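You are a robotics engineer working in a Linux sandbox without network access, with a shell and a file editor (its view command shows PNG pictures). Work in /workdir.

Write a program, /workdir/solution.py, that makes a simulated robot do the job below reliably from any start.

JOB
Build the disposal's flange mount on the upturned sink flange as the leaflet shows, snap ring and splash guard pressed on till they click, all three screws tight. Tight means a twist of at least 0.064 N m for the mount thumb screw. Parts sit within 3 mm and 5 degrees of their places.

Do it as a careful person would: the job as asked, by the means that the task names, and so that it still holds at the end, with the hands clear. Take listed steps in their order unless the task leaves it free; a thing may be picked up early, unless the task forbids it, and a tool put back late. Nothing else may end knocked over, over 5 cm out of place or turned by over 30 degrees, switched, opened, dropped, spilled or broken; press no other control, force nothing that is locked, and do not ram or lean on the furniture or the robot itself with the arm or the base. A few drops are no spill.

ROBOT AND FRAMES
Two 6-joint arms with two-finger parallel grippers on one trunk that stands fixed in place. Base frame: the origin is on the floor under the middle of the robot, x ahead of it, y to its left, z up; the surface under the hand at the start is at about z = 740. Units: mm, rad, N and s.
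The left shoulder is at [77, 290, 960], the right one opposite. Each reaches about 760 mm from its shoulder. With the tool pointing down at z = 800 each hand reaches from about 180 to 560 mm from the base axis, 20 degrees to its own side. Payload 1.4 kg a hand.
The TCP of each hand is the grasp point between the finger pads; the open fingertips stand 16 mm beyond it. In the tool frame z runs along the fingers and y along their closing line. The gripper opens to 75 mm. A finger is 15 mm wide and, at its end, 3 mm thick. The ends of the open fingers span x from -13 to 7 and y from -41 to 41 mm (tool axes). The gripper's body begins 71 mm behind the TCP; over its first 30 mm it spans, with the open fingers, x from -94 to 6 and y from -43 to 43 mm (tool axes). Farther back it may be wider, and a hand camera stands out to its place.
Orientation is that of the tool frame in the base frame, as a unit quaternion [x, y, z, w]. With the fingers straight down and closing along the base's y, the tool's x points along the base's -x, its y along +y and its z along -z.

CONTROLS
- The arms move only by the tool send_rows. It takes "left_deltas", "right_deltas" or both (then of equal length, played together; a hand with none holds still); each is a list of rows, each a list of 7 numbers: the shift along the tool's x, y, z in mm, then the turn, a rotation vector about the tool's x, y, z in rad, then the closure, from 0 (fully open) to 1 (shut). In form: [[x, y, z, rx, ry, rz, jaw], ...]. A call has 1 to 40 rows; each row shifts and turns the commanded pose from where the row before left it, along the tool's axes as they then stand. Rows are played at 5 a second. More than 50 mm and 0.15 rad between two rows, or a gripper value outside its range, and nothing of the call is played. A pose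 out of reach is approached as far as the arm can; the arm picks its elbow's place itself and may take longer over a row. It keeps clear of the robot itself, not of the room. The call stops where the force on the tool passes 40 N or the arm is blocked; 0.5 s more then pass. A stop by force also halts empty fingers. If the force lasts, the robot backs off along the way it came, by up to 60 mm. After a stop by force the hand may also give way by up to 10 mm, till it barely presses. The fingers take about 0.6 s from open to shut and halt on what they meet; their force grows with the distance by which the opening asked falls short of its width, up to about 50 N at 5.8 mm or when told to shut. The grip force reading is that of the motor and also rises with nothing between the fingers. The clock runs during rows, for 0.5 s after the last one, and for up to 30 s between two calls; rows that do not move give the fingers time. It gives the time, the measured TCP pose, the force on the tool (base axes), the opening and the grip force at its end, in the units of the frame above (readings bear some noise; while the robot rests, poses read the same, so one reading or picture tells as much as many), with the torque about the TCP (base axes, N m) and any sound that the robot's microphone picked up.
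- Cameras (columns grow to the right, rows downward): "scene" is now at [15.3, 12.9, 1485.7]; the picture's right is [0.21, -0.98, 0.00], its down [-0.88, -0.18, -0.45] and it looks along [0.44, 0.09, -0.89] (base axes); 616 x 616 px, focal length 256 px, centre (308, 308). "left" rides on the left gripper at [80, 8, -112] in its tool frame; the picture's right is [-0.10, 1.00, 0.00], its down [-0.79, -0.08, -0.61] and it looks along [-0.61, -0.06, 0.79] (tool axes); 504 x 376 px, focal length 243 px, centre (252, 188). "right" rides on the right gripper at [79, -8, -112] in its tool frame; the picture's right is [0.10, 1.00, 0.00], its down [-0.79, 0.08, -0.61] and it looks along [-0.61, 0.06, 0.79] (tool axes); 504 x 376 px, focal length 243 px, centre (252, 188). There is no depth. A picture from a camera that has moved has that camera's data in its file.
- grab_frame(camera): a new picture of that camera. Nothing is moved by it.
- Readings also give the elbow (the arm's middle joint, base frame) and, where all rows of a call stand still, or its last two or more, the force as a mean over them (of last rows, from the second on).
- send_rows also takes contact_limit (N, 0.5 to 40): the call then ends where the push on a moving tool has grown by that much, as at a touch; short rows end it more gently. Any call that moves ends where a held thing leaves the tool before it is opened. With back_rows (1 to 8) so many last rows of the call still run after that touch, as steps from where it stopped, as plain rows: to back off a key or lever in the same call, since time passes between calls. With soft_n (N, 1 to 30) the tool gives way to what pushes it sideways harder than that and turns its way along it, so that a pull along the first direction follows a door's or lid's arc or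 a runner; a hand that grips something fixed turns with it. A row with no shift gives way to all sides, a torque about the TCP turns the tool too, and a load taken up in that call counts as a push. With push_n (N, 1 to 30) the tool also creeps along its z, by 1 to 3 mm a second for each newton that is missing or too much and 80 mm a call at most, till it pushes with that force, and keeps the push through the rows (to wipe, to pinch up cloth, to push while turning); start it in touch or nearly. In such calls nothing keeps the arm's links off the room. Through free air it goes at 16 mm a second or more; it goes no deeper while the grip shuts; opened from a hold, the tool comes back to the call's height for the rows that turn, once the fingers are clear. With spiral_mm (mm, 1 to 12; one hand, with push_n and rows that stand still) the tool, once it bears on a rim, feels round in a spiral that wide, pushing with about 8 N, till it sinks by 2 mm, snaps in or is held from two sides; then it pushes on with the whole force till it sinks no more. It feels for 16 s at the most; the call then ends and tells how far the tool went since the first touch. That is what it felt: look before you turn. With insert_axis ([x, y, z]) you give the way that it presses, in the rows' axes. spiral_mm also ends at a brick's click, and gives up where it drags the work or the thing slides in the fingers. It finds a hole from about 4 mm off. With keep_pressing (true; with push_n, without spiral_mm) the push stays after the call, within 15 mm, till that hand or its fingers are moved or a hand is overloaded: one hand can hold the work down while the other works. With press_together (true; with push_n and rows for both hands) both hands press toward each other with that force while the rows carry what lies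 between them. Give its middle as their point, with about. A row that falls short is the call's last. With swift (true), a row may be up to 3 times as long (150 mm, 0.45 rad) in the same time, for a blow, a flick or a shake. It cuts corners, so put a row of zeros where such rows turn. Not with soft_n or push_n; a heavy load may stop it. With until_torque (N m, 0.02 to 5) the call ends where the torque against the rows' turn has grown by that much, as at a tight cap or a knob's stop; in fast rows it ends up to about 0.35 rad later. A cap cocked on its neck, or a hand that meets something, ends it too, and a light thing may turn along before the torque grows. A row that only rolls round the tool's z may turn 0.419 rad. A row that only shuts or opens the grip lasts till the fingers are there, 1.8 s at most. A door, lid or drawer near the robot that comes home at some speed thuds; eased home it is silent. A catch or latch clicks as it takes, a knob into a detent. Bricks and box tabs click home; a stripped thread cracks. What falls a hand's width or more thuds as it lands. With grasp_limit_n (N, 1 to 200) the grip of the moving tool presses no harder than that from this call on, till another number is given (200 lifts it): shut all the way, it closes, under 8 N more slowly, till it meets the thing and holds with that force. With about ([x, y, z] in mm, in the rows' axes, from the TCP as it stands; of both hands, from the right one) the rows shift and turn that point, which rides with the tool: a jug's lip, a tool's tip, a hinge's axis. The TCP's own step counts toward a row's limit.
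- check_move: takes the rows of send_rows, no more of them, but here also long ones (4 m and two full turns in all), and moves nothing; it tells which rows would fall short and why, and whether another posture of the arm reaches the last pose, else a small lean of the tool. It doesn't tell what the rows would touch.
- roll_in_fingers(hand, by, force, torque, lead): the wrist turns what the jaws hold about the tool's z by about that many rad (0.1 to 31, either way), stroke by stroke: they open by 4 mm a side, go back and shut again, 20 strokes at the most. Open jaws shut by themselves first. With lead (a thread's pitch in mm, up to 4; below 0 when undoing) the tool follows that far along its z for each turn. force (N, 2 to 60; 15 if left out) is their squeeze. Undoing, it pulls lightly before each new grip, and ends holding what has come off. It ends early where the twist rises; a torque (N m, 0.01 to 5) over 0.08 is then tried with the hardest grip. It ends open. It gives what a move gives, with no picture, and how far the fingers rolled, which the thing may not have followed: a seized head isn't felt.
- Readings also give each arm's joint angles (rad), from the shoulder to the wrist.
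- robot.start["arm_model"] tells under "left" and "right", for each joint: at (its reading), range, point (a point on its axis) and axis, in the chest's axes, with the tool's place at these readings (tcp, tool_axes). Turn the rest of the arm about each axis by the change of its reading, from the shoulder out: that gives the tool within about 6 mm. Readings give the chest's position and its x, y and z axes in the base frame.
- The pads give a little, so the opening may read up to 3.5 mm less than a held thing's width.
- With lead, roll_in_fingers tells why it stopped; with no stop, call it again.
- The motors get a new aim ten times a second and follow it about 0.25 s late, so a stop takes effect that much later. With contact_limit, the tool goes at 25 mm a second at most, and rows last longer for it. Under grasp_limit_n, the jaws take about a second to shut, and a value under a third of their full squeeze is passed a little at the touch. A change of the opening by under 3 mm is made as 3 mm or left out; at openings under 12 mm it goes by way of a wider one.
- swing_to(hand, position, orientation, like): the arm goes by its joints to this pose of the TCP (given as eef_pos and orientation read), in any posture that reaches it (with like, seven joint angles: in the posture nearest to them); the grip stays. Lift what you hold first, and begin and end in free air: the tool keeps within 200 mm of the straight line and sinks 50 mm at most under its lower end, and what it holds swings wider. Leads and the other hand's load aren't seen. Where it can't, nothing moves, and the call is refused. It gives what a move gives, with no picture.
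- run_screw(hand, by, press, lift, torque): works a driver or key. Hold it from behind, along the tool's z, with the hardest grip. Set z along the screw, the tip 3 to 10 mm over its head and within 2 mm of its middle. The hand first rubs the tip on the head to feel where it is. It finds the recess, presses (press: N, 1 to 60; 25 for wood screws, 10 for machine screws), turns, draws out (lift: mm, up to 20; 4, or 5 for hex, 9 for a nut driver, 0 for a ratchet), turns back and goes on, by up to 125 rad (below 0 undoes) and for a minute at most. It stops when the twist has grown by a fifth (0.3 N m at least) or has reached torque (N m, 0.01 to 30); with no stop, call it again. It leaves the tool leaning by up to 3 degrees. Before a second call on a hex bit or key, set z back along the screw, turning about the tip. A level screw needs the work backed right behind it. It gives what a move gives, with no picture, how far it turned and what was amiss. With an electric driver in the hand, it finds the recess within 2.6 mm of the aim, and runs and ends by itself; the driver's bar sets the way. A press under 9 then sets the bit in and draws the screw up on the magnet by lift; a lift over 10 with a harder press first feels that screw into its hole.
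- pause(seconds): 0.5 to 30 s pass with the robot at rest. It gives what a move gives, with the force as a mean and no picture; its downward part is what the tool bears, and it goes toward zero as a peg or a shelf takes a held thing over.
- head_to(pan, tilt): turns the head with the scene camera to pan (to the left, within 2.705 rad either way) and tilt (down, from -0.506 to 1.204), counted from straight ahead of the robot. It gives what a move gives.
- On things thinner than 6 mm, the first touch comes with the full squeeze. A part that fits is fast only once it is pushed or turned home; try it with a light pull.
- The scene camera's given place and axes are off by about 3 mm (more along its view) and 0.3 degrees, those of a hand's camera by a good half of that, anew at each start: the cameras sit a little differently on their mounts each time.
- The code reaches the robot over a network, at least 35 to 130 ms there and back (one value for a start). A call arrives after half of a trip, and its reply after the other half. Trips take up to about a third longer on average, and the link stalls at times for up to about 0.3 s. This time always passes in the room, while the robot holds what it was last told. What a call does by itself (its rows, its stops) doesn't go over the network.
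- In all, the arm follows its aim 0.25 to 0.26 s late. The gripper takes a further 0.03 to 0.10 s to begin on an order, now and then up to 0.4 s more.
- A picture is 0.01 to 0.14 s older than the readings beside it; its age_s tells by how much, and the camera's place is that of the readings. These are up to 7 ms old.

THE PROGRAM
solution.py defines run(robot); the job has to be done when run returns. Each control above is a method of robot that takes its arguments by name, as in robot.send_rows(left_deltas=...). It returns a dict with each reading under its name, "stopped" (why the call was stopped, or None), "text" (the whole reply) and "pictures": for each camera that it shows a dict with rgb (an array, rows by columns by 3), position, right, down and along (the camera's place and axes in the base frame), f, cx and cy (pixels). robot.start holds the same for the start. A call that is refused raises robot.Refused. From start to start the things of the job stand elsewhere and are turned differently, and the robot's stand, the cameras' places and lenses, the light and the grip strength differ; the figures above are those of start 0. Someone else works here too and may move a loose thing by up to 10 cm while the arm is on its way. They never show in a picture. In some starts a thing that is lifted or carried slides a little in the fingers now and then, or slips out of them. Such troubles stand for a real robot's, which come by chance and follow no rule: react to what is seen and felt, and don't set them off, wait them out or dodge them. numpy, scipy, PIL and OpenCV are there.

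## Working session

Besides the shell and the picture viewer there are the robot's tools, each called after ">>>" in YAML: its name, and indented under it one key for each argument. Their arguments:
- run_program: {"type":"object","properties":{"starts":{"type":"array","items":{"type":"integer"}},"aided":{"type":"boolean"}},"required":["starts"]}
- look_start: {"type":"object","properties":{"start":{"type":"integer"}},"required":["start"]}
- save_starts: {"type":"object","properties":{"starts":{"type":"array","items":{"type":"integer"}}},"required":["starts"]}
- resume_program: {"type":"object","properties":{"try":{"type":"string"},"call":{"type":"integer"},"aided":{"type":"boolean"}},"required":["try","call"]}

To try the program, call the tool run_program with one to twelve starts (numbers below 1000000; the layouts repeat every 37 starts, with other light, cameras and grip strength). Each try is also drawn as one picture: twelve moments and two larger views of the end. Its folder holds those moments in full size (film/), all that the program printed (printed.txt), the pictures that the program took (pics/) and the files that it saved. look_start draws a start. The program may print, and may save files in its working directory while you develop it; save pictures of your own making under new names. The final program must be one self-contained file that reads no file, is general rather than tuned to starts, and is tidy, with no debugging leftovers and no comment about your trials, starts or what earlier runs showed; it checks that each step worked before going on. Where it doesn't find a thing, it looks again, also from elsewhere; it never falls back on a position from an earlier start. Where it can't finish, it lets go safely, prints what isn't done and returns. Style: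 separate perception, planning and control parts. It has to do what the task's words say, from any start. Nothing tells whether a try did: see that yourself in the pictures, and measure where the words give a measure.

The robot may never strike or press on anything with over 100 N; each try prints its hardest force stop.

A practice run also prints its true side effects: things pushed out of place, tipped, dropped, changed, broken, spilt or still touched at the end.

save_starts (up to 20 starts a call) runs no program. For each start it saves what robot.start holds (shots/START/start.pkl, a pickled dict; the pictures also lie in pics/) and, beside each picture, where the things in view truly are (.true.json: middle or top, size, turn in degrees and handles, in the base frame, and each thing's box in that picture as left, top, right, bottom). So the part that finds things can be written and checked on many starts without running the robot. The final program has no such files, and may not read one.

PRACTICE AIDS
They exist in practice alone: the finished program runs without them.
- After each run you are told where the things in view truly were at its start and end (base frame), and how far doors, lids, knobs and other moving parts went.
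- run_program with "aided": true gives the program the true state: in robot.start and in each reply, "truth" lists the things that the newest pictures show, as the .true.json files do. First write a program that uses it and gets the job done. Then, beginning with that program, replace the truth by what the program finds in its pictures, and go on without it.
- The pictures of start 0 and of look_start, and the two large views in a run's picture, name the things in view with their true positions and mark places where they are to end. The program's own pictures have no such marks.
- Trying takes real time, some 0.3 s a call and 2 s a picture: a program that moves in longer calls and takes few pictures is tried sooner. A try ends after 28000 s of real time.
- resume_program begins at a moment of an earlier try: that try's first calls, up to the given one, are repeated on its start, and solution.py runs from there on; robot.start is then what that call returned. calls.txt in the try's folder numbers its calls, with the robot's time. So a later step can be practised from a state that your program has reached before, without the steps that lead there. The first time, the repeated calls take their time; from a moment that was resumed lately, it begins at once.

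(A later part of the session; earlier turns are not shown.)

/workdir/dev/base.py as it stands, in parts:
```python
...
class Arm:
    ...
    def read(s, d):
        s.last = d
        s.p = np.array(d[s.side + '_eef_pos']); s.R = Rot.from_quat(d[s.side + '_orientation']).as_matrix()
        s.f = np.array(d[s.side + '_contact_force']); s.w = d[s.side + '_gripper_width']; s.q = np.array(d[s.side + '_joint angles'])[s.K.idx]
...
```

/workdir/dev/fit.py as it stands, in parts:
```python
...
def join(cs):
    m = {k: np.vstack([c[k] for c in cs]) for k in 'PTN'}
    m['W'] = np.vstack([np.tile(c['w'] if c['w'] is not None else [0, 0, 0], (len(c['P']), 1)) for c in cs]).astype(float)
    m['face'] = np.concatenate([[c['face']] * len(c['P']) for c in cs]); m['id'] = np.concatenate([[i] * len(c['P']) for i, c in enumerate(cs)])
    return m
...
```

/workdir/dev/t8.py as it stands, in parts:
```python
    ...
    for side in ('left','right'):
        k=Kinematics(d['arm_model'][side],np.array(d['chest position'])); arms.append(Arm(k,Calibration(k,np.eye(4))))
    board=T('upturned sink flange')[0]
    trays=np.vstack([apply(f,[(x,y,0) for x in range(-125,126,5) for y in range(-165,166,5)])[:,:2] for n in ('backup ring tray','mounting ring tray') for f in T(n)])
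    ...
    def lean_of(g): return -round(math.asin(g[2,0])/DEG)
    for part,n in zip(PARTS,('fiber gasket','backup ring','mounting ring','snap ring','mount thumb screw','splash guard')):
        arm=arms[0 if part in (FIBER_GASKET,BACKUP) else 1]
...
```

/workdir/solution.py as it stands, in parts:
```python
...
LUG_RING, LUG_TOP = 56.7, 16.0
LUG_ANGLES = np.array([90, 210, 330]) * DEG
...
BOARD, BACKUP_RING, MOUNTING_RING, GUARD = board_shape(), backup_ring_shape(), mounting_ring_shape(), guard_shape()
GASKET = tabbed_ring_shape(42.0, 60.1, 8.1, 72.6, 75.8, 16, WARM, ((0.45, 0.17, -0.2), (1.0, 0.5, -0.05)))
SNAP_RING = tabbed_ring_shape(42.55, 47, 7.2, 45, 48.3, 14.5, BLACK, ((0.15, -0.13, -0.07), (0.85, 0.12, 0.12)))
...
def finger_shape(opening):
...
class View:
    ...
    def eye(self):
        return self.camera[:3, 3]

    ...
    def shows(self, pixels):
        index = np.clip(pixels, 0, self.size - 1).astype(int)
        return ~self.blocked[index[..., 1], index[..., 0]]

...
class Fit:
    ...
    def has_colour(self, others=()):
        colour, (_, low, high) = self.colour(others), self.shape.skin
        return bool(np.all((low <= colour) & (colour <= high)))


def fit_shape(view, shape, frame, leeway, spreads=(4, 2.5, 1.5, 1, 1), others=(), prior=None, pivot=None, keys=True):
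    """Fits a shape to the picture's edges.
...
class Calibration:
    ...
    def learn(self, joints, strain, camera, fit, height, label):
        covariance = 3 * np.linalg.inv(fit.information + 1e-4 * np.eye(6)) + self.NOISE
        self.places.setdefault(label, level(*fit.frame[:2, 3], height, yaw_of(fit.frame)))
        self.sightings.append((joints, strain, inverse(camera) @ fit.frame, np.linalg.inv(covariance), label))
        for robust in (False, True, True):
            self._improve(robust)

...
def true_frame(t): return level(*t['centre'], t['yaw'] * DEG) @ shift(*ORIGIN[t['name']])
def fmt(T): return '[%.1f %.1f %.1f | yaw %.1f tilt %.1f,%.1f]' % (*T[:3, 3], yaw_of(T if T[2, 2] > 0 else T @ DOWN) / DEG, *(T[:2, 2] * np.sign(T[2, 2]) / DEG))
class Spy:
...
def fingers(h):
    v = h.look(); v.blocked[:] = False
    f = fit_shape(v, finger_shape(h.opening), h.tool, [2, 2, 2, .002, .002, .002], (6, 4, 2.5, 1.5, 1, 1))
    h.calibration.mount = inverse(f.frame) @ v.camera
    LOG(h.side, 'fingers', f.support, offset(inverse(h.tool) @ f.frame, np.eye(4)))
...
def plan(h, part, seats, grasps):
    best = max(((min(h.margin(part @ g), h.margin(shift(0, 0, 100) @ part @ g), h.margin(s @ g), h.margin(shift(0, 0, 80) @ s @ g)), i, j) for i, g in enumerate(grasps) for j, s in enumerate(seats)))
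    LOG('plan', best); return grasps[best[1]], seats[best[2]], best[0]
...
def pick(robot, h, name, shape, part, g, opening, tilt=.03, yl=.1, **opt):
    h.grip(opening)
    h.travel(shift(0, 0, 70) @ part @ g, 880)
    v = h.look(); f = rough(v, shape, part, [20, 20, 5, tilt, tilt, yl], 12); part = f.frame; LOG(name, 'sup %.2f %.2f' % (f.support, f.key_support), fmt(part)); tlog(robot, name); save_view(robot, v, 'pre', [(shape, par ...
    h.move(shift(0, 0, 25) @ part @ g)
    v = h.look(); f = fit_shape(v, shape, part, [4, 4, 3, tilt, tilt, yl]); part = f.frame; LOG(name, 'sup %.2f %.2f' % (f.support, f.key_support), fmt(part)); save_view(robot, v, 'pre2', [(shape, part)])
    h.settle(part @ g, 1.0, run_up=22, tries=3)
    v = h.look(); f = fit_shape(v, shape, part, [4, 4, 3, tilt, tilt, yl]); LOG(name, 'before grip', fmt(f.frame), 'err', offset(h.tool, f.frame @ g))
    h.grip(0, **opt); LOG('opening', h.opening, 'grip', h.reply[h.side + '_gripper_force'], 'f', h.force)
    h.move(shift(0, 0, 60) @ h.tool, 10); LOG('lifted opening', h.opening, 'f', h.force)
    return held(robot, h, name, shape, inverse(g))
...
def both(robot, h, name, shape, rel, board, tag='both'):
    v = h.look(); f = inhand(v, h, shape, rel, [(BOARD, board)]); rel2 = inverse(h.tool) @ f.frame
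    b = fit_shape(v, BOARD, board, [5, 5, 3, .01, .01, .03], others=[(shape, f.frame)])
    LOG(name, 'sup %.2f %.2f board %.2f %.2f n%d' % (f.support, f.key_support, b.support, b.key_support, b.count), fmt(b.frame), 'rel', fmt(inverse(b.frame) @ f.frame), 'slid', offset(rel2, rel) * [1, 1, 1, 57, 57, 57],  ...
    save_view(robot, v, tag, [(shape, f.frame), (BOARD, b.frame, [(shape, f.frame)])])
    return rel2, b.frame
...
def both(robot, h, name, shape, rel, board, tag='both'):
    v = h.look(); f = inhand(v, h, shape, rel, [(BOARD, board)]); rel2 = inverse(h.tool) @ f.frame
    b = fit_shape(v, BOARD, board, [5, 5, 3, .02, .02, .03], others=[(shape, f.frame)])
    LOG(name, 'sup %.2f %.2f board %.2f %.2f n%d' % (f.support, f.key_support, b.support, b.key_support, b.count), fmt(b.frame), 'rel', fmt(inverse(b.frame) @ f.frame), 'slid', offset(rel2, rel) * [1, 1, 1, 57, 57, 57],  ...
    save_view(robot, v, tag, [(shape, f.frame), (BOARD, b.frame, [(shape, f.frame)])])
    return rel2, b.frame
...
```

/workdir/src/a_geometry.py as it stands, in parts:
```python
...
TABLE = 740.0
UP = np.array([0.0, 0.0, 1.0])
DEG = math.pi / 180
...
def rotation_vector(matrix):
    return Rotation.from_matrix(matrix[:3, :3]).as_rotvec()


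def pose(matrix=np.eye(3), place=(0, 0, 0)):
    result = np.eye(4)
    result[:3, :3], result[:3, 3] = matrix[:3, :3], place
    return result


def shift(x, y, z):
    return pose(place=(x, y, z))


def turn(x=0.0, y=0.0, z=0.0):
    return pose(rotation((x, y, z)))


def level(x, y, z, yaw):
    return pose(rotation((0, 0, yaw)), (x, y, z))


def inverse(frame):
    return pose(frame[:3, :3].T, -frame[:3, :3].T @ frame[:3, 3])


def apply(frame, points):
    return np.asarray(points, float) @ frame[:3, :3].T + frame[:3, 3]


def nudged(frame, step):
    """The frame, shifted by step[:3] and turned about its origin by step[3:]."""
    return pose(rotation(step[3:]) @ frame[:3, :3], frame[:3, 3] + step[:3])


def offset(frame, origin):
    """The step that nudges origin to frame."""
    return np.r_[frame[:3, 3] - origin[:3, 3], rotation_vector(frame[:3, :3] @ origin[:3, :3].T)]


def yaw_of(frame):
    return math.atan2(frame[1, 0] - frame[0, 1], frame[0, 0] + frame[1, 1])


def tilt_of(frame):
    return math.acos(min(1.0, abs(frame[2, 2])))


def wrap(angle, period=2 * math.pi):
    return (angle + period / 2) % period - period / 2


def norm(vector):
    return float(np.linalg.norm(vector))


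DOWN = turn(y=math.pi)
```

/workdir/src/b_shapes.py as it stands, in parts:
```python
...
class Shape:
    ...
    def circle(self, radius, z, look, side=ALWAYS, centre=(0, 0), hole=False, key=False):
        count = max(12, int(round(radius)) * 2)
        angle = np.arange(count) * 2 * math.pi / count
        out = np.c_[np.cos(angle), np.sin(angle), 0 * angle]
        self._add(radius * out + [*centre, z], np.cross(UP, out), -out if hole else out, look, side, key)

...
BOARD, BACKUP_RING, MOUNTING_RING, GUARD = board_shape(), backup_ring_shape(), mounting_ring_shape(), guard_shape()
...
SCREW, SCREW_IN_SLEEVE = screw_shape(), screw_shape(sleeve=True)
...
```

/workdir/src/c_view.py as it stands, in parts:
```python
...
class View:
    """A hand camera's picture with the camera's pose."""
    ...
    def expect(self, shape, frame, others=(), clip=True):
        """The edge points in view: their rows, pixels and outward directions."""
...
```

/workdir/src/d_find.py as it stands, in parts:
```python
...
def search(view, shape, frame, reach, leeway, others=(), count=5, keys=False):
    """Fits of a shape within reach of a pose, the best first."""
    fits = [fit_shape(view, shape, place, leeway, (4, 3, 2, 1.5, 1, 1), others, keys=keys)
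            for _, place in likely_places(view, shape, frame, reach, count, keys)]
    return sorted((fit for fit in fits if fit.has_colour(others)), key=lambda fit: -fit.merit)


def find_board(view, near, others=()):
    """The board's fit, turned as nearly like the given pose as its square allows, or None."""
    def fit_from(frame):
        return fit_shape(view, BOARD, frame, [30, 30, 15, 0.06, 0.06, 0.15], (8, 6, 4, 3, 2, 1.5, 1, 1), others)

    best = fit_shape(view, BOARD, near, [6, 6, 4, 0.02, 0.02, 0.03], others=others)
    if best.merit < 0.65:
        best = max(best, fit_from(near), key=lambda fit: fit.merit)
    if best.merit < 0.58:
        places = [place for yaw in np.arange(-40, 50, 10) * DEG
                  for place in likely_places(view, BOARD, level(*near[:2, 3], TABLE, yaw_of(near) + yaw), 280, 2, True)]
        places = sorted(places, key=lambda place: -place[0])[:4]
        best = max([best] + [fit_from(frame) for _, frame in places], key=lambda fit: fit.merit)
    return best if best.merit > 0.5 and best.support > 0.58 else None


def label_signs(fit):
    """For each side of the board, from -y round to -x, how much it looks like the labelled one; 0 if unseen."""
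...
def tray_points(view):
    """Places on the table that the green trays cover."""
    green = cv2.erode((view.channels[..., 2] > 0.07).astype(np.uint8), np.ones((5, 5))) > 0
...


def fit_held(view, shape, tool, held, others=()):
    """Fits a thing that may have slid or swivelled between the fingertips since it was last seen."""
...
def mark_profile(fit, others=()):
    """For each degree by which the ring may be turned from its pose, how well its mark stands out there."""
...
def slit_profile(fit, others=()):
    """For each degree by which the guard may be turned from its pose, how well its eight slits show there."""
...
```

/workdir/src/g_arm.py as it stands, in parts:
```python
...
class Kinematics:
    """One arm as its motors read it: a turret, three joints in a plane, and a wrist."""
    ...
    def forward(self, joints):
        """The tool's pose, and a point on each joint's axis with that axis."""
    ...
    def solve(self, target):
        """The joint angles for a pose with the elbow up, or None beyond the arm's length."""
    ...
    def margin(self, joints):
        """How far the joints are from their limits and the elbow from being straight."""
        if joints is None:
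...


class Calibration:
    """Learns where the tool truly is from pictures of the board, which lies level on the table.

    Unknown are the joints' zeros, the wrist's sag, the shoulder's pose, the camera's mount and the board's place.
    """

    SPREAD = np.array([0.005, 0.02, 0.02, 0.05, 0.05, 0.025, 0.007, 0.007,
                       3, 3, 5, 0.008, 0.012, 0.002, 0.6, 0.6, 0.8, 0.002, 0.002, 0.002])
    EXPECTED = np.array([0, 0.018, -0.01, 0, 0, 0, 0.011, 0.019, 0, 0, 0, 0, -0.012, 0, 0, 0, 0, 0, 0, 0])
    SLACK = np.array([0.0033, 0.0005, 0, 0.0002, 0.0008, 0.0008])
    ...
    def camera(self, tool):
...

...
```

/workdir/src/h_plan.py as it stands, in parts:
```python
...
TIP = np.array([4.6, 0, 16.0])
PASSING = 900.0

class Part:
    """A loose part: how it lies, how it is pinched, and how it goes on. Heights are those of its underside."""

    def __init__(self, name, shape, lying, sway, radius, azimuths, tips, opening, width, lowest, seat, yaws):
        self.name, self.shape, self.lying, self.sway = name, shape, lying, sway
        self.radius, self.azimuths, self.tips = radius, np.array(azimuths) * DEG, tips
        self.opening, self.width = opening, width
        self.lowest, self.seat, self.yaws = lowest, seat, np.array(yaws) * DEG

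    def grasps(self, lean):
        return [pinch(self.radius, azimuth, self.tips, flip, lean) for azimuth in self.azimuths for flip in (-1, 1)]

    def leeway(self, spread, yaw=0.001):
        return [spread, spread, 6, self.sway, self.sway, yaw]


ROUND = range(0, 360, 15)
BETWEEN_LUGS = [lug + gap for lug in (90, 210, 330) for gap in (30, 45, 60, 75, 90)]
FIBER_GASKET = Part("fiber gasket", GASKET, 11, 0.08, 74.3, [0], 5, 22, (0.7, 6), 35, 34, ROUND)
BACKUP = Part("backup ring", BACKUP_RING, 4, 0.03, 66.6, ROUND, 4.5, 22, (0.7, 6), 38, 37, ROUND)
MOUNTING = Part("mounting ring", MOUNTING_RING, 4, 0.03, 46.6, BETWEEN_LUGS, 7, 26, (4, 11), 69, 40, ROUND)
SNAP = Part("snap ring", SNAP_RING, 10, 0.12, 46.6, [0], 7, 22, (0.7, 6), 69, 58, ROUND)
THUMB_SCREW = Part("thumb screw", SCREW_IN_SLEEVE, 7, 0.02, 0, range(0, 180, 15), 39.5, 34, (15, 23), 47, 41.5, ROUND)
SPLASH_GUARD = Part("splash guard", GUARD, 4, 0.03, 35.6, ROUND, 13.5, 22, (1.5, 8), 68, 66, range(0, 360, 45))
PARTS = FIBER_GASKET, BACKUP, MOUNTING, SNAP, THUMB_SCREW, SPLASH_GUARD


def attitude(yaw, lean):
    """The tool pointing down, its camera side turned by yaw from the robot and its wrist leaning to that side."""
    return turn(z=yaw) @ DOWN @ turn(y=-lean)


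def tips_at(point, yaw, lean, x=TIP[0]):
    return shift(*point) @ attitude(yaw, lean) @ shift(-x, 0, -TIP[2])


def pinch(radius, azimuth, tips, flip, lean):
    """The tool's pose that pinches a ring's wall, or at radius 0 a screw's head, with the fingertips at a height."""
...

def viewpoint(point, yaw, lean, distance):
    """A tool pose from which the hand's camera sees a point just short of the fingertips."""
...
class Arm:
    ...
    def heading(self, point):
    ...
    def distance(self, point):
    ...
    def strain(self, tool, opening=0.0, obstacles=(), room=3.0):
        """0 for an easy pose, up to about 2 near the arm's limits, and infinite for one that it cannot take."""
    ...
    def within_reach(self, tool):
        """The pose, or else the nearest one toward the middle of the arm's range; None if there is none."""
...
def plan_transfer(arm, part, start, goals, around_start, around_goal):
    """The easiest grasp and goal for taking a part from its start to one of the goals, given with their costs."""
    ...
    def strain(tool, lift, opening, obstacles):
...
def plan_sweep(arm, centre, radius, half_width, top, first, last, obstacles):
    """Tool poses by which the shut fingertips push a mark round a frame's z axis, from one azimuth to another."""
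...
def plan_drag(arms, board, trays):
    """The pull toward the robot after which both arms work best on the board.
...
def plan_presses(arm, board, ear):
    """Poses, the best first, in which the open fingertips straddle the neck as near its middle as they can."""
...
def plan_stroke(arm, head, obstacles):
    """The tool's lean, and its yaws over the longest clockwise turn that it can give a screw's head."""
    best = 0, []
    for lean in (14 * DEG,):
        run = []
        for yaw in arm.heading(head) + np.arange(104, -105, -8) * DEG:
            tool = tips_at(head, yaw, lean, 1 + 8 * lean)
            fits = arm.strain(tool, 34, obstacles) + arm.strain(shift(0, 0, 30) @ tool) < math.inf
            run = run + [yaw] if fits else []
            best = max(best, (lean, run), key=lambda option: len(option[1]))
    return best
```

```bash
cd /workdir; mkdir -p dev/old; mv dev/x*.py dev/old/; 
cat > src/k_hand.py <<'EOF'


# ======================================================================
# Control: one hand
# ======================================================================

class Trouble(Exception):
    """A step did not work."""


class Hand:
    """Moves one tool to true poses, allowing for the arm's errors, friction and give."""

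    LAG = np.array([4.5, 11, 9, 6, 8, 7]) / 1000
    STIFFNESS = np.array([80, 80, 80, 10, 10, 10]) * 1000

    def __init__(self, robot, side):
        self.robot, self.side, self.sign = robot, side, 1 if side == "left" else -1
        self.kinematics = Kinematics(robot.start["arm_model"][side], np.array(robot.start["chest position"]))
        self._read(robot.start)
        self.aim, self.closure, self.report = self.reading, 1 - min(self.opening, 75) / 75, ""
        self.way, self.sag = np.zeros(6), np.zeros(6)
        picture = robot.start["pictures"][side]
        axes = Rotation.from_matrix(np.c_[picture["right"], picture["down"], picture["along"]]).as_matrix()
        self.calibration = Calibration(self.kinematics, inverse(self.reading) @ pose(axes, picture["position"]))
        self.arm = Arm(self.kinematics, self.calibration)

    def _read(self, reply):
        self.reading = pose(Rotation.from_quat(reply[self.side + "_orientation"]).as_matrix(),
                            reply[self.side + "_eef_pos"])
        self.opening = reply[self.side + "_gripper_width"]
        self.force = np.array(reply[self.side + "_contact_force"])
        self.posture = [float(angle) for angle in reply[self.side + "_joint angles"]]
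        self.joints = self.kinematics.solve(self.reading)
        if self.joints is None:
            self.joints = np.array(self.posture)[self.kinematics.moving]

    @property
    def tool(self):
        return self.calibration.tool(self.joints, self.way)

    def look(self):
        picture = self.robot.grab_frame(camera=self.side)["pictures"][self.side]
        view = View(picture, self.calibration.camera(self.tool), self.side, self.opening)
        KEEP(self, view)  # dev
        return view

    def joints_for(self, target, way=None):
        joints = self.calibration.joints_for(target, self.way if way is None else way)
        if self.kinematics.margin(joints) < 0:
            raise Trouble(f"the {self.side} hand cannot reach {target[:3, 3].round()}")
        return joints

    def send(self, aims, rest=0, **options):
        """Plays rows through these aims, which are poses as the motors read them; tells whether all were played."""
        rows, last, pace = [], self.aim, 2.5 if options.get("swift") else 1
        for aim in aims:
            start, change = last, offset(aim, last)
            parts = math.ceil(max(1e-6, norm(change[:3]) / 45, norm(change[3:]) / 0.148) / pace)
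            for part in range(1, parts + 1):
                point = nudged(start, change * part / parts)
                step, last = inverse(last) @ point, point
                rows.append([*map(float, step[:3, 3]), *map(float, rotation_vector(step)), float(self.closure)])
        rows += [[0, 0, 0, 0, 0, 0, float(self.closure)]] * rest
        self.report = ""
        for first in range(0, len(rows), 40):
            reply = self.robot.send_rows(**{self.side + "_deltas": rows[first:first + 40]}, **options)
            self._read(reply)
            self.report += reply["text"]
            if reply["stopped"] or "out of reach" in reply["text"]:
                self._aim_here()
                return False
        self.aim = last
        return True

    def _aim_here(self):
        """Makes the arm's aim known again after a stop."""
        self.aim, self.sag = self.reading, np.zeros(6)
        try:
            self._read(self.robot.swing_to(hand=self.side, position=self.aim[:3, 3].tolist(), like=self.posture,
                                           orientation=Rotation.from_matrix(self.aim[:3, :3]).as_quat().tolist()))
        except self.robot.Refused:
            pass

    def _aim_for(self, joints):
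        return self.kinematics.forward(joints + self.LAG * self.way + self.sag)[0]

    def follow(self, path, rest=1, **options):
        """Moves through joint angles, each motor leading by what its friction takes."""
        aims, farthest = [], self.joints
        for joints in path:
            change = joints - farthest
            moving = (change * self.way > 0) | (np.abs(change) > 0.002)
            self.way, farthest = np.where(moving, np.sign(change), self.way), np.where(moving, joints, farthest)
            aims.append(self._aim_for(joints))
        return self.send(aims, rest, **options)

    def move(self, *targets, stride=25.0):
        """Goes straight from pose to pose."""
        path = []
        for start, target in zip((self.tool, *targets), targets):
            change = offset(target, start)
            count = max(1, math.ceil(norm(change[:3]) / stride), math.ceil(norm(change[3:]) * 250 / stride))
            path += [self.joints_for(nudged(start, change * k / count)) for k in range(1, count + 1)]
        if not self.follow(path):
            raise Trouble(f"the {self.side} hand was stopped")

    def rise(self, height, stride=25.0):
        """Goes up by a height, and toward the robot as far as the arm's length makes it."""
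        above = shift(0, 0, height) @ self.tool
        if self.kinematics.margin(self.calibration.joints_for(above, self.way)) < 0.02:
            above = self.arm.within_reach(above)
        if above is None:
            raise Trouble(f"the {self.side} hand cannot rise")
        self.move(above, stride=stride)

    def swing(self, target, stride=25.0):
        """Goes to a pose by the joints, never sinking under the lower end."""
        start, goal, first = self.joints, self.joints_for(target), self.tool
        count = max(1, math.ceil(norm(target[:3, 3] - first[:3, 3]) / stride),
                    math.ceil(np.abs(goal - start).max() * 250 / stride))
        path = []
        for k in range(1, count):
            joints = start + (goal - start) * k / count
            frame = self.calibration.tool(joints)
            frame[2, 3] = max(frame[2, 3], min(first[2, 3], target[2, 3]))
            lifted = self.calibration.joints_for(frame)
            path.append(lifted if self.kinematics.margin(lifted) > 0 else joints)
        if not self.follow(path + [goal]):
            raise Trouble(f"the {self.side} hand was stopped on its way")

    def travel(self, target, height=PASSING):
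        """Goes up to a clear height, across, and down to a pose."""
        if self.tool[2, 3] < height - 5:
            self.rise(height - self.tool[2, 3])
        above = shift(0, 0, max(0.0, height - target[2, 3])) @ target
        if self.kinematics.margin(self.calibration.joints_for(above, self.way)) < 0.02:
            above = self.arm.within_reach(above)
        if above is None:
            raise Trouble(f"the {self.side} hand cannot reach {target[:3, 3].round()}")
        self.swing(above)
        if not np.allclose(above, target):
            self.move(target)

    def settle(self, target, tolerance=0.5, run_up=15.0, tries=5, point=(0, 0, 0)):
        """Comes down on a pose again and again, till the given point of the tool stops on its mark."""
        change = self.joints_for(target) - self.joints_for(shift(0, 0, run_up) @ target)
        way = np.where(np.abs(change) > 0.004, np.sign(change), [1, 1, -1, -1, 1, 1])
        goal = self.joints_for(target, way)
        start = goal - way * np.maximum(np.abs(change), [0.012, 0.025, 0.025, 0.02, 0.02, 0.02])
        for attempt in range(tries):
            lifted = shift(0, 0, max(0.0, target[2, 3] + run_up / 2 - self.tool[2, 3])) @ self.tool
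            arrived = self.follow([self.joints_for(lifted), start - 0.004 * way])
            self.way = way
            if not (arrived and self.send([self._aim_for(start + (goal - start) * k / 3) for k in range(4)], 1)):
                raise Trouble(f"the {self.side} hand was stopped")
            self.sag = np.clip(self.sag + (goal - self.joints) / min(3.0, attempt + 1.3), -0.012, 0.012)
            miss = apply(self.tool, point) - apply(target, point)
            LOG('      settle', attempt, 'miss', miss, 'f', self.force, 'sag', self.sag * 1000)  # dev
            if norm(miss[:2]) < tolerance and abs(miss[2]) < 2 * tolerance:
                return

    def bear(self, targets, forces, rest=1):
        """Leans on poses with forces, by aiming as far beyond them as the soft joints give."""
        aims = []
        for target, force in zip(targets, forces):
            joints = self.joints_for(target)
            tool, points, axes = self.kinematics.forward(joints)
            give = np.cross(axes, apply(tool, TIP) - points) @ force / self.STIFFNESS
            aims.append(self.kinematics.forward(joints + give)[0])
        return self.send(aims, rest)

    def grip(self, opening, force=200):
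        self.closure, self.sag = 1 - opening / 75, np.zeros(6)
        self.send([], 1, grasp_limit_n=force)

    def park(self):
        home = pose(DOWN, (290, self.sign * 330, 960))
        if norm(self.tool[:3, 3] - home[:3, 3]) > 40:
            self.travel(home)
EOF
cat > dev/devtools.py <<'EOF'


import pickle, sys, os, io, time, traceback
np.set_printoptions(precision=2, suppress=True, linewidth=250)
_out = open('out.txt', 'w')
SPY = [None]
def LOG(*a): print('%4d' % (SPY[0].n if SPY[0] else 0), *a, file=_out); _out.flush()
ORIGIN = {'upturned sink flange': (0, 0, -37), 'mounting ring': (0, -6.5, -8), 'backup ring': (0, 0, -6),
          'fiber gasket': (-8, 0, -8), 'snap ring': (-1, 0, -7.5), 'splash guard': (0, 0, -10.5), 'mount thumb screw': (0, 0, -25.5)}
def true_frame(t): return level(*t['centre'], t['yaw'] * DEG) @ shift(*ORIGIN[t['name']])
def fmt(T): return '[%.1f %.1f %.1f | yaw %.1f tilt %.1f,%.1f]' % (*T[:3, 3], yaw_of(T if T[2, 2] > 0 else T @ DOWN) / DEG, *(T[:2, 2] * np.sign(T[2, 2]) / DEG))
def TRUE(name, rel=False):
    ts = SPY[0].truth or []; b = [t for t in ts if t['name'] == 'upturned sink flange']; o = []
    for t in ts:
        if t['name'].endswith(name):
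            T = true_frame(t)
            if rel and b:
                T = inverse(true_frame(b[0])) @ T
                if norm(T[:2, 3]) > 120: continue
            o.append('(%.0f %.0f %.0f y%.0f t%d)' % (*T[:3, 3], yaw_of(T) / DEG, t['tilt']))
    return 'TRUE ' + ' '.join(o) if o else ''
class Spy:
    def __init__(s, robot): s.r = robot; s.start = robot.start; s.Refused = robot.Refused; s.n = 0; s.truth = None; s.clock = 0; SPY[0] = s
    def __getattr__(s, k):
        if k.startswith('__'): raise AttributeError(k)
        def call(**kw):
            s.n += 1
            try: d = getattr(s.r, k)(**kw)
            except s.Refused as e: LOG('   REFUSED', k, e); raise
            if k == 'grab_frame': s.truth = d.get('truth'); s.pic = list(d['pictures'].values())[0]
            else:
                s.clock = d.get('clock', s.clock); s.last = d
                extra = [l for l in d['text'].split('\n') if not l.startswith(('clock', 'left_', 'right_', 'chest', 'head pan', 'left joints allow', 'right joints allow', 'stops so far'))]
                if extra: LOG('   [t=%.0f %s %s]' % (s.clock, k, {a: b for a, b in kw.items() if a in ('until_torque', 'push_n', 'contact_limit')}), extra)
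            return d
        return call
def KEEP(hand, view):
    s = SPY[0]; view.n = s.n
    pickle.dump(dict(png=cv2.imencode('.png', s.pic['rgb'])[1], pic={k: v for k, v in s.pic.items() if k != 'rgb'}, camera=view.camera, side=hand.side, opening=hand.opening, tool=hand.tool, joints=hand.joints, way=hand.way, truth=s.truth), open('p%04d.pkl' % s.n, 'wb'))
def SHOW(view, tag, items):
    names = {id(v): k for k, v in globals().items() if isinstance(v, Shape)}
    with open('shown.pkl', 'ab') as f: pickle.dump((view.n, tag, [(names[id(s)], T) for s, T in items]), f)
def _named(): return {k: v for k, v in globals().items() if isinstance(v, (Shape, Part))}
def CHECKPOINT(job, name):
    ids = {id(v): k for k, v in _named().items()}; ids[id(SPY[0])] = 'robot'
    class P(pickle.Pickler):
        def persistent_id(self, o):
            if id(o) in ids: return ids[id(o)]
            if isinstance(o, type) and o.__name__ in globals() and globals()[o.__name__] is o and o.__module__ == __name__: return 'class ' + o.__name__
    with open('ck%04d.pkl' % SPY[0].n, 'wb') as f: P(f).dump((SPY[0].n, job))
    LOG('CHECKPOINT', name, 't=%.0f' % SPY[0].clock)
def RESTORE(robot, path):
    class U(pickle.Unpickler):
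        def persistent_load(self, k): return robot if k == 'robot' else globals()[k.split()[-1]]
    robot.n, job = U(open(path, 'rb')).load(); return job
EOF
cat > dev/lib.py <<'EOF'
import pickle, glob, sys, time, os
from PIL import Image
def LOG(*a): pass
for _f in sorted(glob.glob('/workdir/src/[a-y]_*.py')): exec(compile(open(_f).read(), _f, 'exec'))
np.set_printoptions(precision=2, suppress=True, linewidth=170)
def load(f):
    d = pickle.load(open(f, 'rb')); d['pic'] = list(d['pictures'].values())[0]; return d
def rundir(run): return glob.glob('/workdir/runs/%s*' % run)[0] if not run.startswith('/') else run
def kept(run, n):
    d = pickle.load(open('%s/p%04d.pkl' % (rundir(run), n), 'rb')); d['pic']['rgb'] = d['rgb'] = cv2.imdecode(d['png'], 1)
    d['view'] = View(d['pic'], d['camera'], d['side'], d['opening']); return d
def shown(run):
    o = []
    with open(rundir(run) + '/shown.pkl', 'rb') as f:
        while True:
            try: n, tag, items = pickle.load(f)
            except EOFError: return o
            o.append((n, tag, [(globals()[s], T) for s, T in items if s in globals()]))
def truth(d, name): return [t for t in d['truth'] or [] if t['name'].endswith(name)]
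def overlay(view, rgb, items, sc=3, crop=True, size=None, dot=14):
    im = cv2.resize(rgb, None, fx=sc, fy=sc, interpolation=cv2.INTER_CUBIC); allp = [np.zeros((0, 2))]
    for k, (shape, frame, *o) in enumerate(items):
        rows, px, out = view.expect(shape, frame, *(o or [[(s, T) for j, (s, T, *_) in enumerate(items) if j != k]]))
        if shape is not BOARD or len(items) == 1: allp.append(px)
        for (u, v), r in zip(px, rows): cv2.circle(im, (int((u * sc - .5) * 16), int((v * sc - .5) * 16)), dot, (255, 0, 255) if not r[13] else (0, 255, 255), -1, cv2.LINE_AA, 4)
    px = np.vstack(allp)
    if crop and len(px):
        a = np.maximum((px.min(0) - 20) * sc, 0).astype(int); b = ((px.max(0) + 20) * sc).astype(int); im = im[a[1]:b[1], a[0]:b[0]]
    if size: k = size / max(im.shape[:2]); im = cv2.resize(im, None, fx=k, fy=k, interpolation=cv2.INTER_AREA if k < 1 else cv2.INTER_CUBIC)
    return im
def sheet(ims, cols, out='/workdir/m.png', rot=True, labels=None):
    H = max(m.shape[0] for m in ims); W = max(m.shape[1] for m in ims)
    o = np.zeros((H * ((len(ims) + cols - 1) // cols), W * cols, 3), np.uint8)
    for i, m in enumerate(ims):
        m = np.ascontiguousarray(m[::-1, ::-1] if rot else m)
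        if labels: cv2.putText(m, str(labels[i]), (3, 14), 0, 0.5, (255, 255, 0), 1, cv2.LINE_AA)
        o[(i // cols) * H:(i // cols) * H + m.shape[0], (i % cols) * W:(i % cols) * W + m.shape[1]] = m
    Image.fromarray(o).save(out)
ORIGIN = {'upturned sink flange': (0, 0, -37), 'mounting ring': (0, -6.5, -8), 'backup ring': (0, 0, -6),'fiber gasket': (-8, 0, -8), 'snap ring': (-1, 0, -7.5), 'splash guard': (0, 0, -10.5), 'mount thumb screw': (0, 0, -25.5)}
def true_frame(t): return level(*t['centre'], t['yaw'] * DEG) @ shift(*ORIGIN[t['name']])
def fmt(T): return '[%.1f %.1f %.1f | yaw %.1f tilt %.1f,%.1f]' % (*T[:3, 3], yaw_of(T if T[2, 2] > 0 else T @ DOWN) / DEG, *(T[:2, 2] * np.sign(T[2, 2]) / DEG))
def rawview(pic, side, opening):
    return View(pic, pose(Rotation.from_matrix(np.c_[pic['right'], pic['down'], pic['along']]).as_matrix(), pic['position']), side, opening)
EOF
cat > dev/vm.py <<'EOF'
"""vm.py cols mode(f=full, c=crop, r=raw full, z=raw crop) RUN sel... [RUN sel...]; sel = n | a:b | tag"""
exec(open('/workdir/dev/lib.py').read())
cols, mode = int(sys.argv[1]), sys.argv[2]; ims, labels = [], []
for a in sys.argv[3:]:
    if '_start' in a:
        run = a; S = shown(run); ns = sorted(int(f[-8:-4]) for f in glob.glob(rundir(run) + '/p[0-9]*.pkl')); continue
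    if ':' in a: lo, hi = map(int, a.split(':')); sel = [n for n in ns if lo <= n <= hi]
    elif a.isdigit(): sel = [max(n for n in ns if n <= int(a))]
    else: sel = sorted({n for n, tag, _ in S if a in tag})
    for n in sel:
        d = kept(run, n); mine = [(t, i) for m, t, i in S if m == n]; items = {}
        for t, i in mine:
            for k, (s, T) in enumerate(i): items[(id(s), *(np.round(T[:2, 3] / 30) if s in (SCREW, SCREW_IN_SLEEVE) else ()))] = (s, T)
        W = min(1000, 2000 // cols)
        im = overlay(d['view'], d['rgb'], list(items.values()), 3 if mode in 'cz' else 2, mode in 'cz', W, dot=0 if mode in 'rz' else 14) if mode != 'r' else cv2.resize(d['rgb'], None, fx=W / 504, fy=W / 504, interpolation=cv2.INTER_CUBIC)
        if mode == 'z':
            import itertools as _i
            px = np.vstack([np.zeros((0, 2))] + [d['view'].expect(s, T)[1] for s, T in items.values() if s is not BOARD or len(items) == 1]); im = d['rgb']
            if len(px): a_ = np.maximum(px.min(0) - 20, 0).astype(int); b_ = (px.max(0) + 20).astype(int); im = im[a_[1]:b_[1], a_[0]:b_[0]]
            k = W / max(im.shape[:2]); im = cv2.resize(im, None, fx=k, fy=k, interpolation=cv2.INTER_CUBIC)
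        if mode in 'fr': im = im[:int(im.shape[0] * .8)]
        ims.append(im); labels.append('%s %d %s' % (run.split('_')[-1], n, mine[-1][0] if mine else ''))
sheet(ims, cols, labels=labels)
EOF
grep -n "def search" -A6 src/d_find.py | head; cat runs/019_start7/out.txt | grep -v "stops so far" | cut -c1-200 | head -60
```

```text
39:def search(view, shape, frame, reach, leeway, others=(), count=5, keys=False):
40-    """Fits of a shape within reach of a pose, the best first."""
41-    fits = [fit_shape(view, shape, place, leeway, (4, 3, 2, 1.5, 1, 1), others, keys=keys)
42-            for _, place in likely_places(view, shape, frame, reach, count, keys)]
43-    return sorted((fit for fit in fits if fit.has_colour(others)), key=lambda fit: -fit.merit)
44-
45-
   settle 0 miss [-2.95 -0.55 -0.03] f [0.1 0.7 0.6]
   settle 1 miss [-0.17  0.26  0.09] f [0.2 0.4 1. ]
board 0.76 0.73 [371.7 27.6 740.0 | yaw -76.9 tilt 0.5,0.0] tip [  1.31 -46.32  63.68] f [-0.5 -0.5  0.4]
     truth snap ring [367.0, 28.0, 805.0] -143.0 0 [798.0, 813.0]
board 0.89 0.95 [370.6 27.8 738.1 | yaw -77.0 tilt -0.1,0.6] tip [ 48.29 -12.41  66.84] f [-2.2  2.1  0.4]
     truth snap ring [368.0, 28.0, 805.0] -87.0 0 [798.0, 813.0]
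board 0.90 0.94 [371.1 27.5 738.7 | yaw -76.9 tilt -0.2,0.7] tip [ 43.71 -12.65  97.33] f [ 0.   0.  -0.7]
     truth snap ring [367.0, 28.0, 805.0] -86.0 0 [798.0, 813.0]
board 0.91 0.90 [371.7 27.2 738.6 | yaw -77.1 tilt -0.2,0.2] tip [19.64 -2.81 91.95] f [ 1.1 -2.   1. ]
   settle 0 miss [-1.94 -1.79  1.57] f [0.2 0.6 1.5]
   settle 1 miss [-1.35  0.19 -1.1 ] f [ 0.1 -0.3  1. ]
   settle 2 miss [-1.05 -0.76  0.69] f [0.8 0.4 0.4]
   settle 3 miss [-0.55 -0.04 -0.01] f [-0.3  1.   0.4]
board 0.89 0.91 [371.6 28.0 738.0 | yaw -76.9 tilt -0.2,0.2] tip [20.68 -0.68 78.61] f [-0.3  1.   0.4]
board 0.85 0.82 [371.8 28.4 738.4 | yaw -77.0 tilt -0.3,0.1] tip [21.08 -0.35 60.24] f [ 1.  -0.9  4.1]
     truth snap ring [367.0, 28.0, 805.0] -86.0 0 [797.0, 813.0]
CHECKPOINT touch call 310
push 15 [ 0.9 -0.4 13.7] ['left_mean force: [1.29, -1.65, 12.21]', 'right_mean force: [0.31, -0.06, 0.11]']
board 0.85 0.82 [371.8 28.0 736.9 | yaw -77.0 tilt -0.2,0.1] tip [21.07 -0.3  59.3 ] f [ 0.9 -0.4 13.7]
     truth snap ring [368.0, 28.0, 805.0] -86.0 2 [796.0, 814.0]
push 22 [-0.4 -1.  22. ] ['left_mean force: [0.04, -1.07, 19.6]', 'right_mean force: [0.25, 0.08, -0.09]']
board 0.85 0.82 [371.5 28.1 735.7 | yaw -77.0 tilt 0.0,0.1] tip [21.08 -0.13 59.07] f [-0.4 -1.  22. ]
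     truth snap ring [368.0, 28.0, 805.0] -86.0 1 [795.0, 814.0]
push 30 [-0.9 -0.9 29.7] ['left_mean force: [-0.95, 0.23, 26.84]', 'right_mean force: [0.46, -0.01, 0.02]']
board 0.84 0.80 [371.2 27.9 734.6 | yaw -76.9 tilt 0.0,0.1] tip [21.19  0.01 58.99] f [-0.9 -0.9 29.7]
     truth snap ring [368.0, 28.0, 804.0] -86.0 1 [795.0, 814.0]
resync [ 0.1  1.2  5.2  0.   0.  -0. ] [-0.1 -0.2  3.3]
board 0.86 0.84 [372.0 28.5 738.2 | yaw -76.9 tilt -0.2,0.1] tip [20.6  -0.34 60.52] f [-0.1 -0.2  3.3]
     truth snap ring [368.0, 28.0, 806.0] -87.0 1 [797.0, 815.0]
board 0.91 0.91 [371.0 27.8 738.6 | yaw -77.0 tilt -0.0,0.2] tip [19.06  1.57 94.78] f [-0.4  0.3 -0.5]
     truth snap ring [368.0, 28.0, 805.0] -87.0 0 [798.0, 813.0]
CHECKPOINT five call 320
```

```bash
cd /workdir; python3 - <<'EOF'
import re
p='src/d_find.py'; s=open(p).read()
s=s.replace('''    best = fit_shape(view, BOARD, near, [6, 6, 4, 0.02, 0.02, 0.03], others=others)
''','''    best = fit_shape(view, BOARD, near, [6, 6, 4, 0.02, 0.02, 0.03], others=others, prior=laid(near, TABLE))
''')
s=s.replace('''        return fit_shape(view, BOARD, frame, [30, 30, 15, 0.06, 0.06, 0.15], (8, 6, 4, 3, 2, 1.5, 1, 1), others)
''','''        return fit_shape(view, BOARD, laid(frame, TABLE), [30, 30, 15, 0.06, 0.06, 0.15],
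                         (8, 6, 4, 3, 2, 1.5, 1, 1), others)
''')
s+='''

def read_turn(fit, profile, others=()):
    """Adds a view's evidence to a profile; gives the turned pose once the profile has one clear peak, else None."""
    shape = fit.shape
    profile += slit_profile(fit, others) if shape is GUARD else mark_profile(fit, others)
    peak, period = profile.argmax(), 360 / shape.folds
    rival = profile[np.abs(wrap(np.arange(360) - peak, period)) > min(20, period / 4)].max()
    LOG('      profile', peak, 'peak %.2f rival %.2f' % (profile[peak], rival))  # dev
    if profile[peak] < 0.25 or profile[peak] < 1.6 * rival:
        return None
    frame = fit.frame @ turn(z=wrap(peak, period) * DEG)
    if shape in (GASKET, MOUNTING_RING):
        frame = fit_shape(fit.view, shape, frame, [2, 2, 2, 0.02, 0.02, 0.06], (2.5, 1.5, 1, 1), others).frame
    return frame
'''
open(p,'w').write(s)
p='src/a_geometry.py'; s=open(p).read()
s=s.replace('''def tilt_of(frame):''','''def laid(frame, height):
    """The frame, made level at a height."""
    return level(*frame[:2, 3], height, yaw_of(frame))


def tilt_of(frame):''')
open(p,'w').write(s)
p='src/h_plan.py'; s=open(p).read()
a=s.index('class Part:'); b=s.index('def attitude')
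s=s[:a]+'''class Part:
    """A loose part: how it lies, how it is pinched, and how it goes on. Heights are those of its underside."""

    def __init__(self, name, shape, lying, sway, radius, azimuths, tips, opening, width, entry, lowest, seat, yaws):
        self.name, self.shape, self.lying, self.sway = name, shape, TABLE + lying, sway
        self.resting_shape = SCREW_IN_SLEEVE if shape is SCREW else shape
        self.radius, self.azimuths, self.tips = radius, np.array(azimuths) * DEG, tips
        self.opening, self.width = opening, width
        self.entry, self.lowest, self.seat, self.yaws = entry, lowest, seat, np.array(yaws) * DEG

    def grasps(self, lean):
        return [pinch(self.radius, azimuth, self.tips, flip, lean) for azimuth in self.azimuths for flip in (-1, 1)]

    def leeway(self, spread, keys=False):
        turning = keys and self.shape in (GASKET, MOUNTING_RING)
        return [spread, spread, 6, self.sway, self.sway, 0.06 if turning else 0.001]

    def fills(self, opening):
        return self.width[0] <= opening <= self.width[1]

    def misturn(self, yaw):
        """By how much the part, at this yaw on the board, is turned from the way that the leaflet shows."""
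        return wrap(yaw, 2 * math.pi / self.shape.folds) if self.shape.folds else 0.0


ROUND = range(0, 360, 15)
BETWEEN_LUGS = [lug + gap for lug in (90, 210, 330) for gap in (30, 45, 60, 75, 90)]
FIBER_GASKET = Part("fiber gasket", GASKET, 11, 0.08, 74.3, [0], 5, 22, (0.7, 6), 74, 35, 34, ROUND)
BACKUP = Part("backup ring", BACKUP_RING, 4, 0.03, 66.6, ROUND, 4.5, 22, (0.7, 6), 74, 39, 37, ROUND)
MOUNTING = Part("mounting ring", MOUNTING_RING, 4, 0.03, 46.6, BETWEEN_LUGS, 7, 26, (4, 11), 74, 69, 40, ROUND)
SNAP = Part("snap ring", SNAP_RING, 10, 0.12, 46.6, [0], 7, 22, (0.7, 6), 74, 69, 58, ROUND)
THUMB_SCREW = Part("thumb screw", SCREW, 7, 0.02, 0, range(0, 180, 15), 39.5, 34, (15, 23), 56, 47, 47.5, ROUND)
SPLASH_GUARD = Part("splash guard", GUARD, 4, 0.03, 35.6, ROUND, 13.5, 22, (1.5, 8), 74, 68, 68, range(0, 360, 45))
PARTS = FIBER_GASKET, BACKUP, MOUNTING, SNAP, THUMB_SCREW, SPLASH_GUARD


'''+s[b:]
s=s.replace("    for lean in (14 * DEG,):\n","    for lean in (0, 8 * DEG, 14 * DEG):\n")
s=s.replace('''            best = max(best, (lean, run), key=lambda option: len(option[1]))
''','''            best = max(best, (lean, run), key=lambda option: len(option[1]))
        if len(best[1]) >= 20:
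            break
''')
s+='''

def plan_hold(arm, board, pull, tips, obstacles):
    """The pinch of the neck's wall, relative to the board, by which the arm can best pull the board; or None."""
    ahead = math.atan2(pull[1], pull[0]) - yaw_of(board)

    def cost(option):
        side, flip, lean = option
        tool = board @ pinch(40.5, ahead + side, tips, flip, lean)
        return abs(side) + lean + arm.strain(tool, 22, obstacles) + arm.strain(shift(0, 0, 40) @ tool) \\
            + arm.strain(shift(*pull) @ tool, 22)

    best = min(itertools.product(np.arange(-60, 61, 15) * DEG, (-1, 1), np.array([0, 10, 20]) * DEG), key=cost)
    return pinch(40.5, ahead + best[0], tips, *best[1:]) if cost(best) < math.inf else None
'''
open(p,'w').write(s)
EOF
cat > src/e_bench.py <<'EOF'


class Bench:
    """What is known of the things on the table.

    Loose parts are kept as sightings, each a score and a pose; mounted parts as their poses on the board.
    """

    def __init__(self, parts):
        self.board, self.trays = None, np.zeros((0, 2))
        self.sightings, self.mounted = {part: [] for part in parts}, {}

    def stack(self, without=None):
        """The board and what is on it, as shapes with their poses."""
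        return [(BOARD, self.board)] + [(part.shape, self.board @ place)
                                        for key, (part, place) in self.mounted.items() if key != without]

    def around(self, frame):
        """The things that a hand has to keep clear of when it takes the part at this pose."""
        return self.stack() + [(part.resting_shape, place) for part, sightings in self.sightings.items()
                               for score, place in sightings if score > 0.6 and norm(place[:2, 3] - frame[:2, 3]) > 30]

    def see_board(self, view, others=(), near=None):
        """Fits the board and notes its pose; None if it is not in view."""
        if near is None:
            near, others = self.board, list(others) + self.stack()[1:]
        fit = find_board(view, near, others)
        LOG('      board', fit and 'sup %.2f merit %.2f %s' % (fit.support, fit.merit, fmt(fit.frame)), TRUE('flange'))  # dev
        if fit:
            SHOW(view, 'board', [(BOARD, fit.frame)])  # dev
            self.board = fit.frame
        return fit

    def see_mounted(self, view, key, play=3.0):
        """Fits a mounted part near its noted place, in a view in which the board has been seen."""
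        part, place = self.mounted[key]
        leeway = [1.0, 1.0, play, 0.03, 0.03, part.leeway(0, True)[5]]
        fit = fit_shape(view, part.shape, self.board @ place, leeway, others=self.stack(key))
        LOG('      mounted', part.name, 'sup %.2f share %.2f' % (fit.support, fit.share), fmt(inverse(self.board) @ fit.frame), TRUE(part.name, True))  # dev
        SHOW(view, 'mounted', [(part.shape, fit.frame)])  # dev
        return fit

    def note(self, part, frame, score):
        """Adds a sighting, which replaces those at the same place and inherits their scores."""
        self.sightings[part].append((score + self.forget(part, frame), frame))

    def forget(self, part, frame):
        same = [norm(place[:2, 3] - frame[:2, 3]) < 25 for _, place in self.sightings[part]]
        score = sum(score for (score, _), here in zip(self.sightings[part], same) if here)
        self.sightings[part] = [sighting for sighting, here in zip(self.sightings[part], same) if not here]
        return score

    def find(self, view, part, near, reach, count=5):
        """The good fits of a loose part within reach of a point, the best first, one for each place."""
        found = []
        for fit in search(view, part.resting_shape, shift(*near[:2], part.lying), reach, part.leeway(10),
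                          self.stack(), count):
            place = fit.frame[:3, 3]
            if (fit.support > 0.55 and fit.merit > 0.45 and norm(place[:2] - self.board[:2, 3]) > 90
                    and all(norm(place - other.frame[:3, 3]) > 25 for other in found)):
                found.append(fit)
                LOG('      found', part.name, 'sup %.2f merit %.2f' % (fit.support, fit.merit), fmt(fit.frame), TRUE(part.name))  # dev
        SHOW(view, 'find', [(part.resting_shape, fit.frame) for fit in found])  # dev
        return found

    def scan(self, view, near, parts):
        """Notes the trays and the loose parts that a wide view shows."""
        self.trays = np.vstack([self.trays, tray_points(view)])
        for part in parts:
            for fit in self.find(view, part, near, 330, 14 if part.shape is SCREW else 6):
                self.note(part, fit.frame, fit.merit)

    def refit(self, view, part, frame):
        """A loose part's pose, from a view close to where it was last seen; None if it is not there."""
        shape, others = part.resting_shape, self.stack()
        fits = [fit_shape(view, shape, frame, part.leeway(4, True), others=others)]
        if fits[0].support < 0.7:
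            fits += search(view, shape, frame, 20, part.leeway(6, True), others, 4, keys=True)
        fit = max(fits, key=lambda fit: fit.merit)
        LOG('      refit', part.name, 'sup %.2f first %.2f share %.2f' % (fit.support, fits[0].support, fit.share), fmt(fit.frame), TRUE(part.name))  # dev
        SHOW(view, 'refit', [(shape, fit.frame)])  # dev
        return fit.frame if fit.support > 0.5 and fit.has_colour(others) else None
EOF
cat > src/m_job.py <<'EOF'


# ======================================================================
# Control: looking round and moving parts
# ======================================================================

class Load:
    """A part in a hand: where it was taken from, and its pose in the tool frame."""

    def __init__(self, hand, part, origin):
        self.hand, self.part, self.origin = hand, part, origin
        self.held = inverse(hand.tool) @ origin

    @property
    def frame(self):
        return self.hand.tool @ self.held

    def tool_for(self, frame):
        return frame @ inverse(self.held)


class Worker:
    """The two hands, of which one works at a time, and what they have seen."""

    SIDES = (0, 20), (70, 20), (-70, 20), (35, 30), (-35, 30), (100, 10), (-100, 10), (0, 0)

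    def __init__(self, robot):
        self.hands = Hand(robot, "left"), Hand(robot, "right")
        self.bench, self.load = Bench(PARTS), None

    def nearest_hands(self, frame):
        return sorted(self.hands, key=lambda hand: hand.arm.distance(frame[:3, 3]))

    def make_room_for(self, hand):
        for other in self.hands:
            if other is not hand:
                other.park()

    def look_at(self, hand, point, yaw, lean, distance):
        """A view of a point with an empty hand, or None if the arm cannot take the pose."""
        target = hand.arm.within_reach(viewpoint(point, yaw, lean, distance))
        if target is None:
            return None
        self.make_room_for(hand)
        if hand.closure < 1:
            hand.travel(hand.tool, TABLE + 135)
            hand.grip(0)
        hand.travel(target, TABLE + 135)
        return hand.look()

    def find_flange(self, hand):
        """Looks for the board where it was last seen, and then all over the table in front of the robot."""
        places = [shift(x, y, TABLE) for y in (0, 150, -150) for x in (420, 540, 320)]
        if self.bench.board is not None:
            places = [self.bench.board] + [pose(self.bench.board, place[:3, 3]) for place in places]
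        for place in places:
            point = place[:3, 3]
            view = self.look_at(hand, point, hand.arm.heading(point) / 2, 10 * DEG, 390)
            if view and self.bench.see_board(view, near=None if place is self.bench.board else place):
                return
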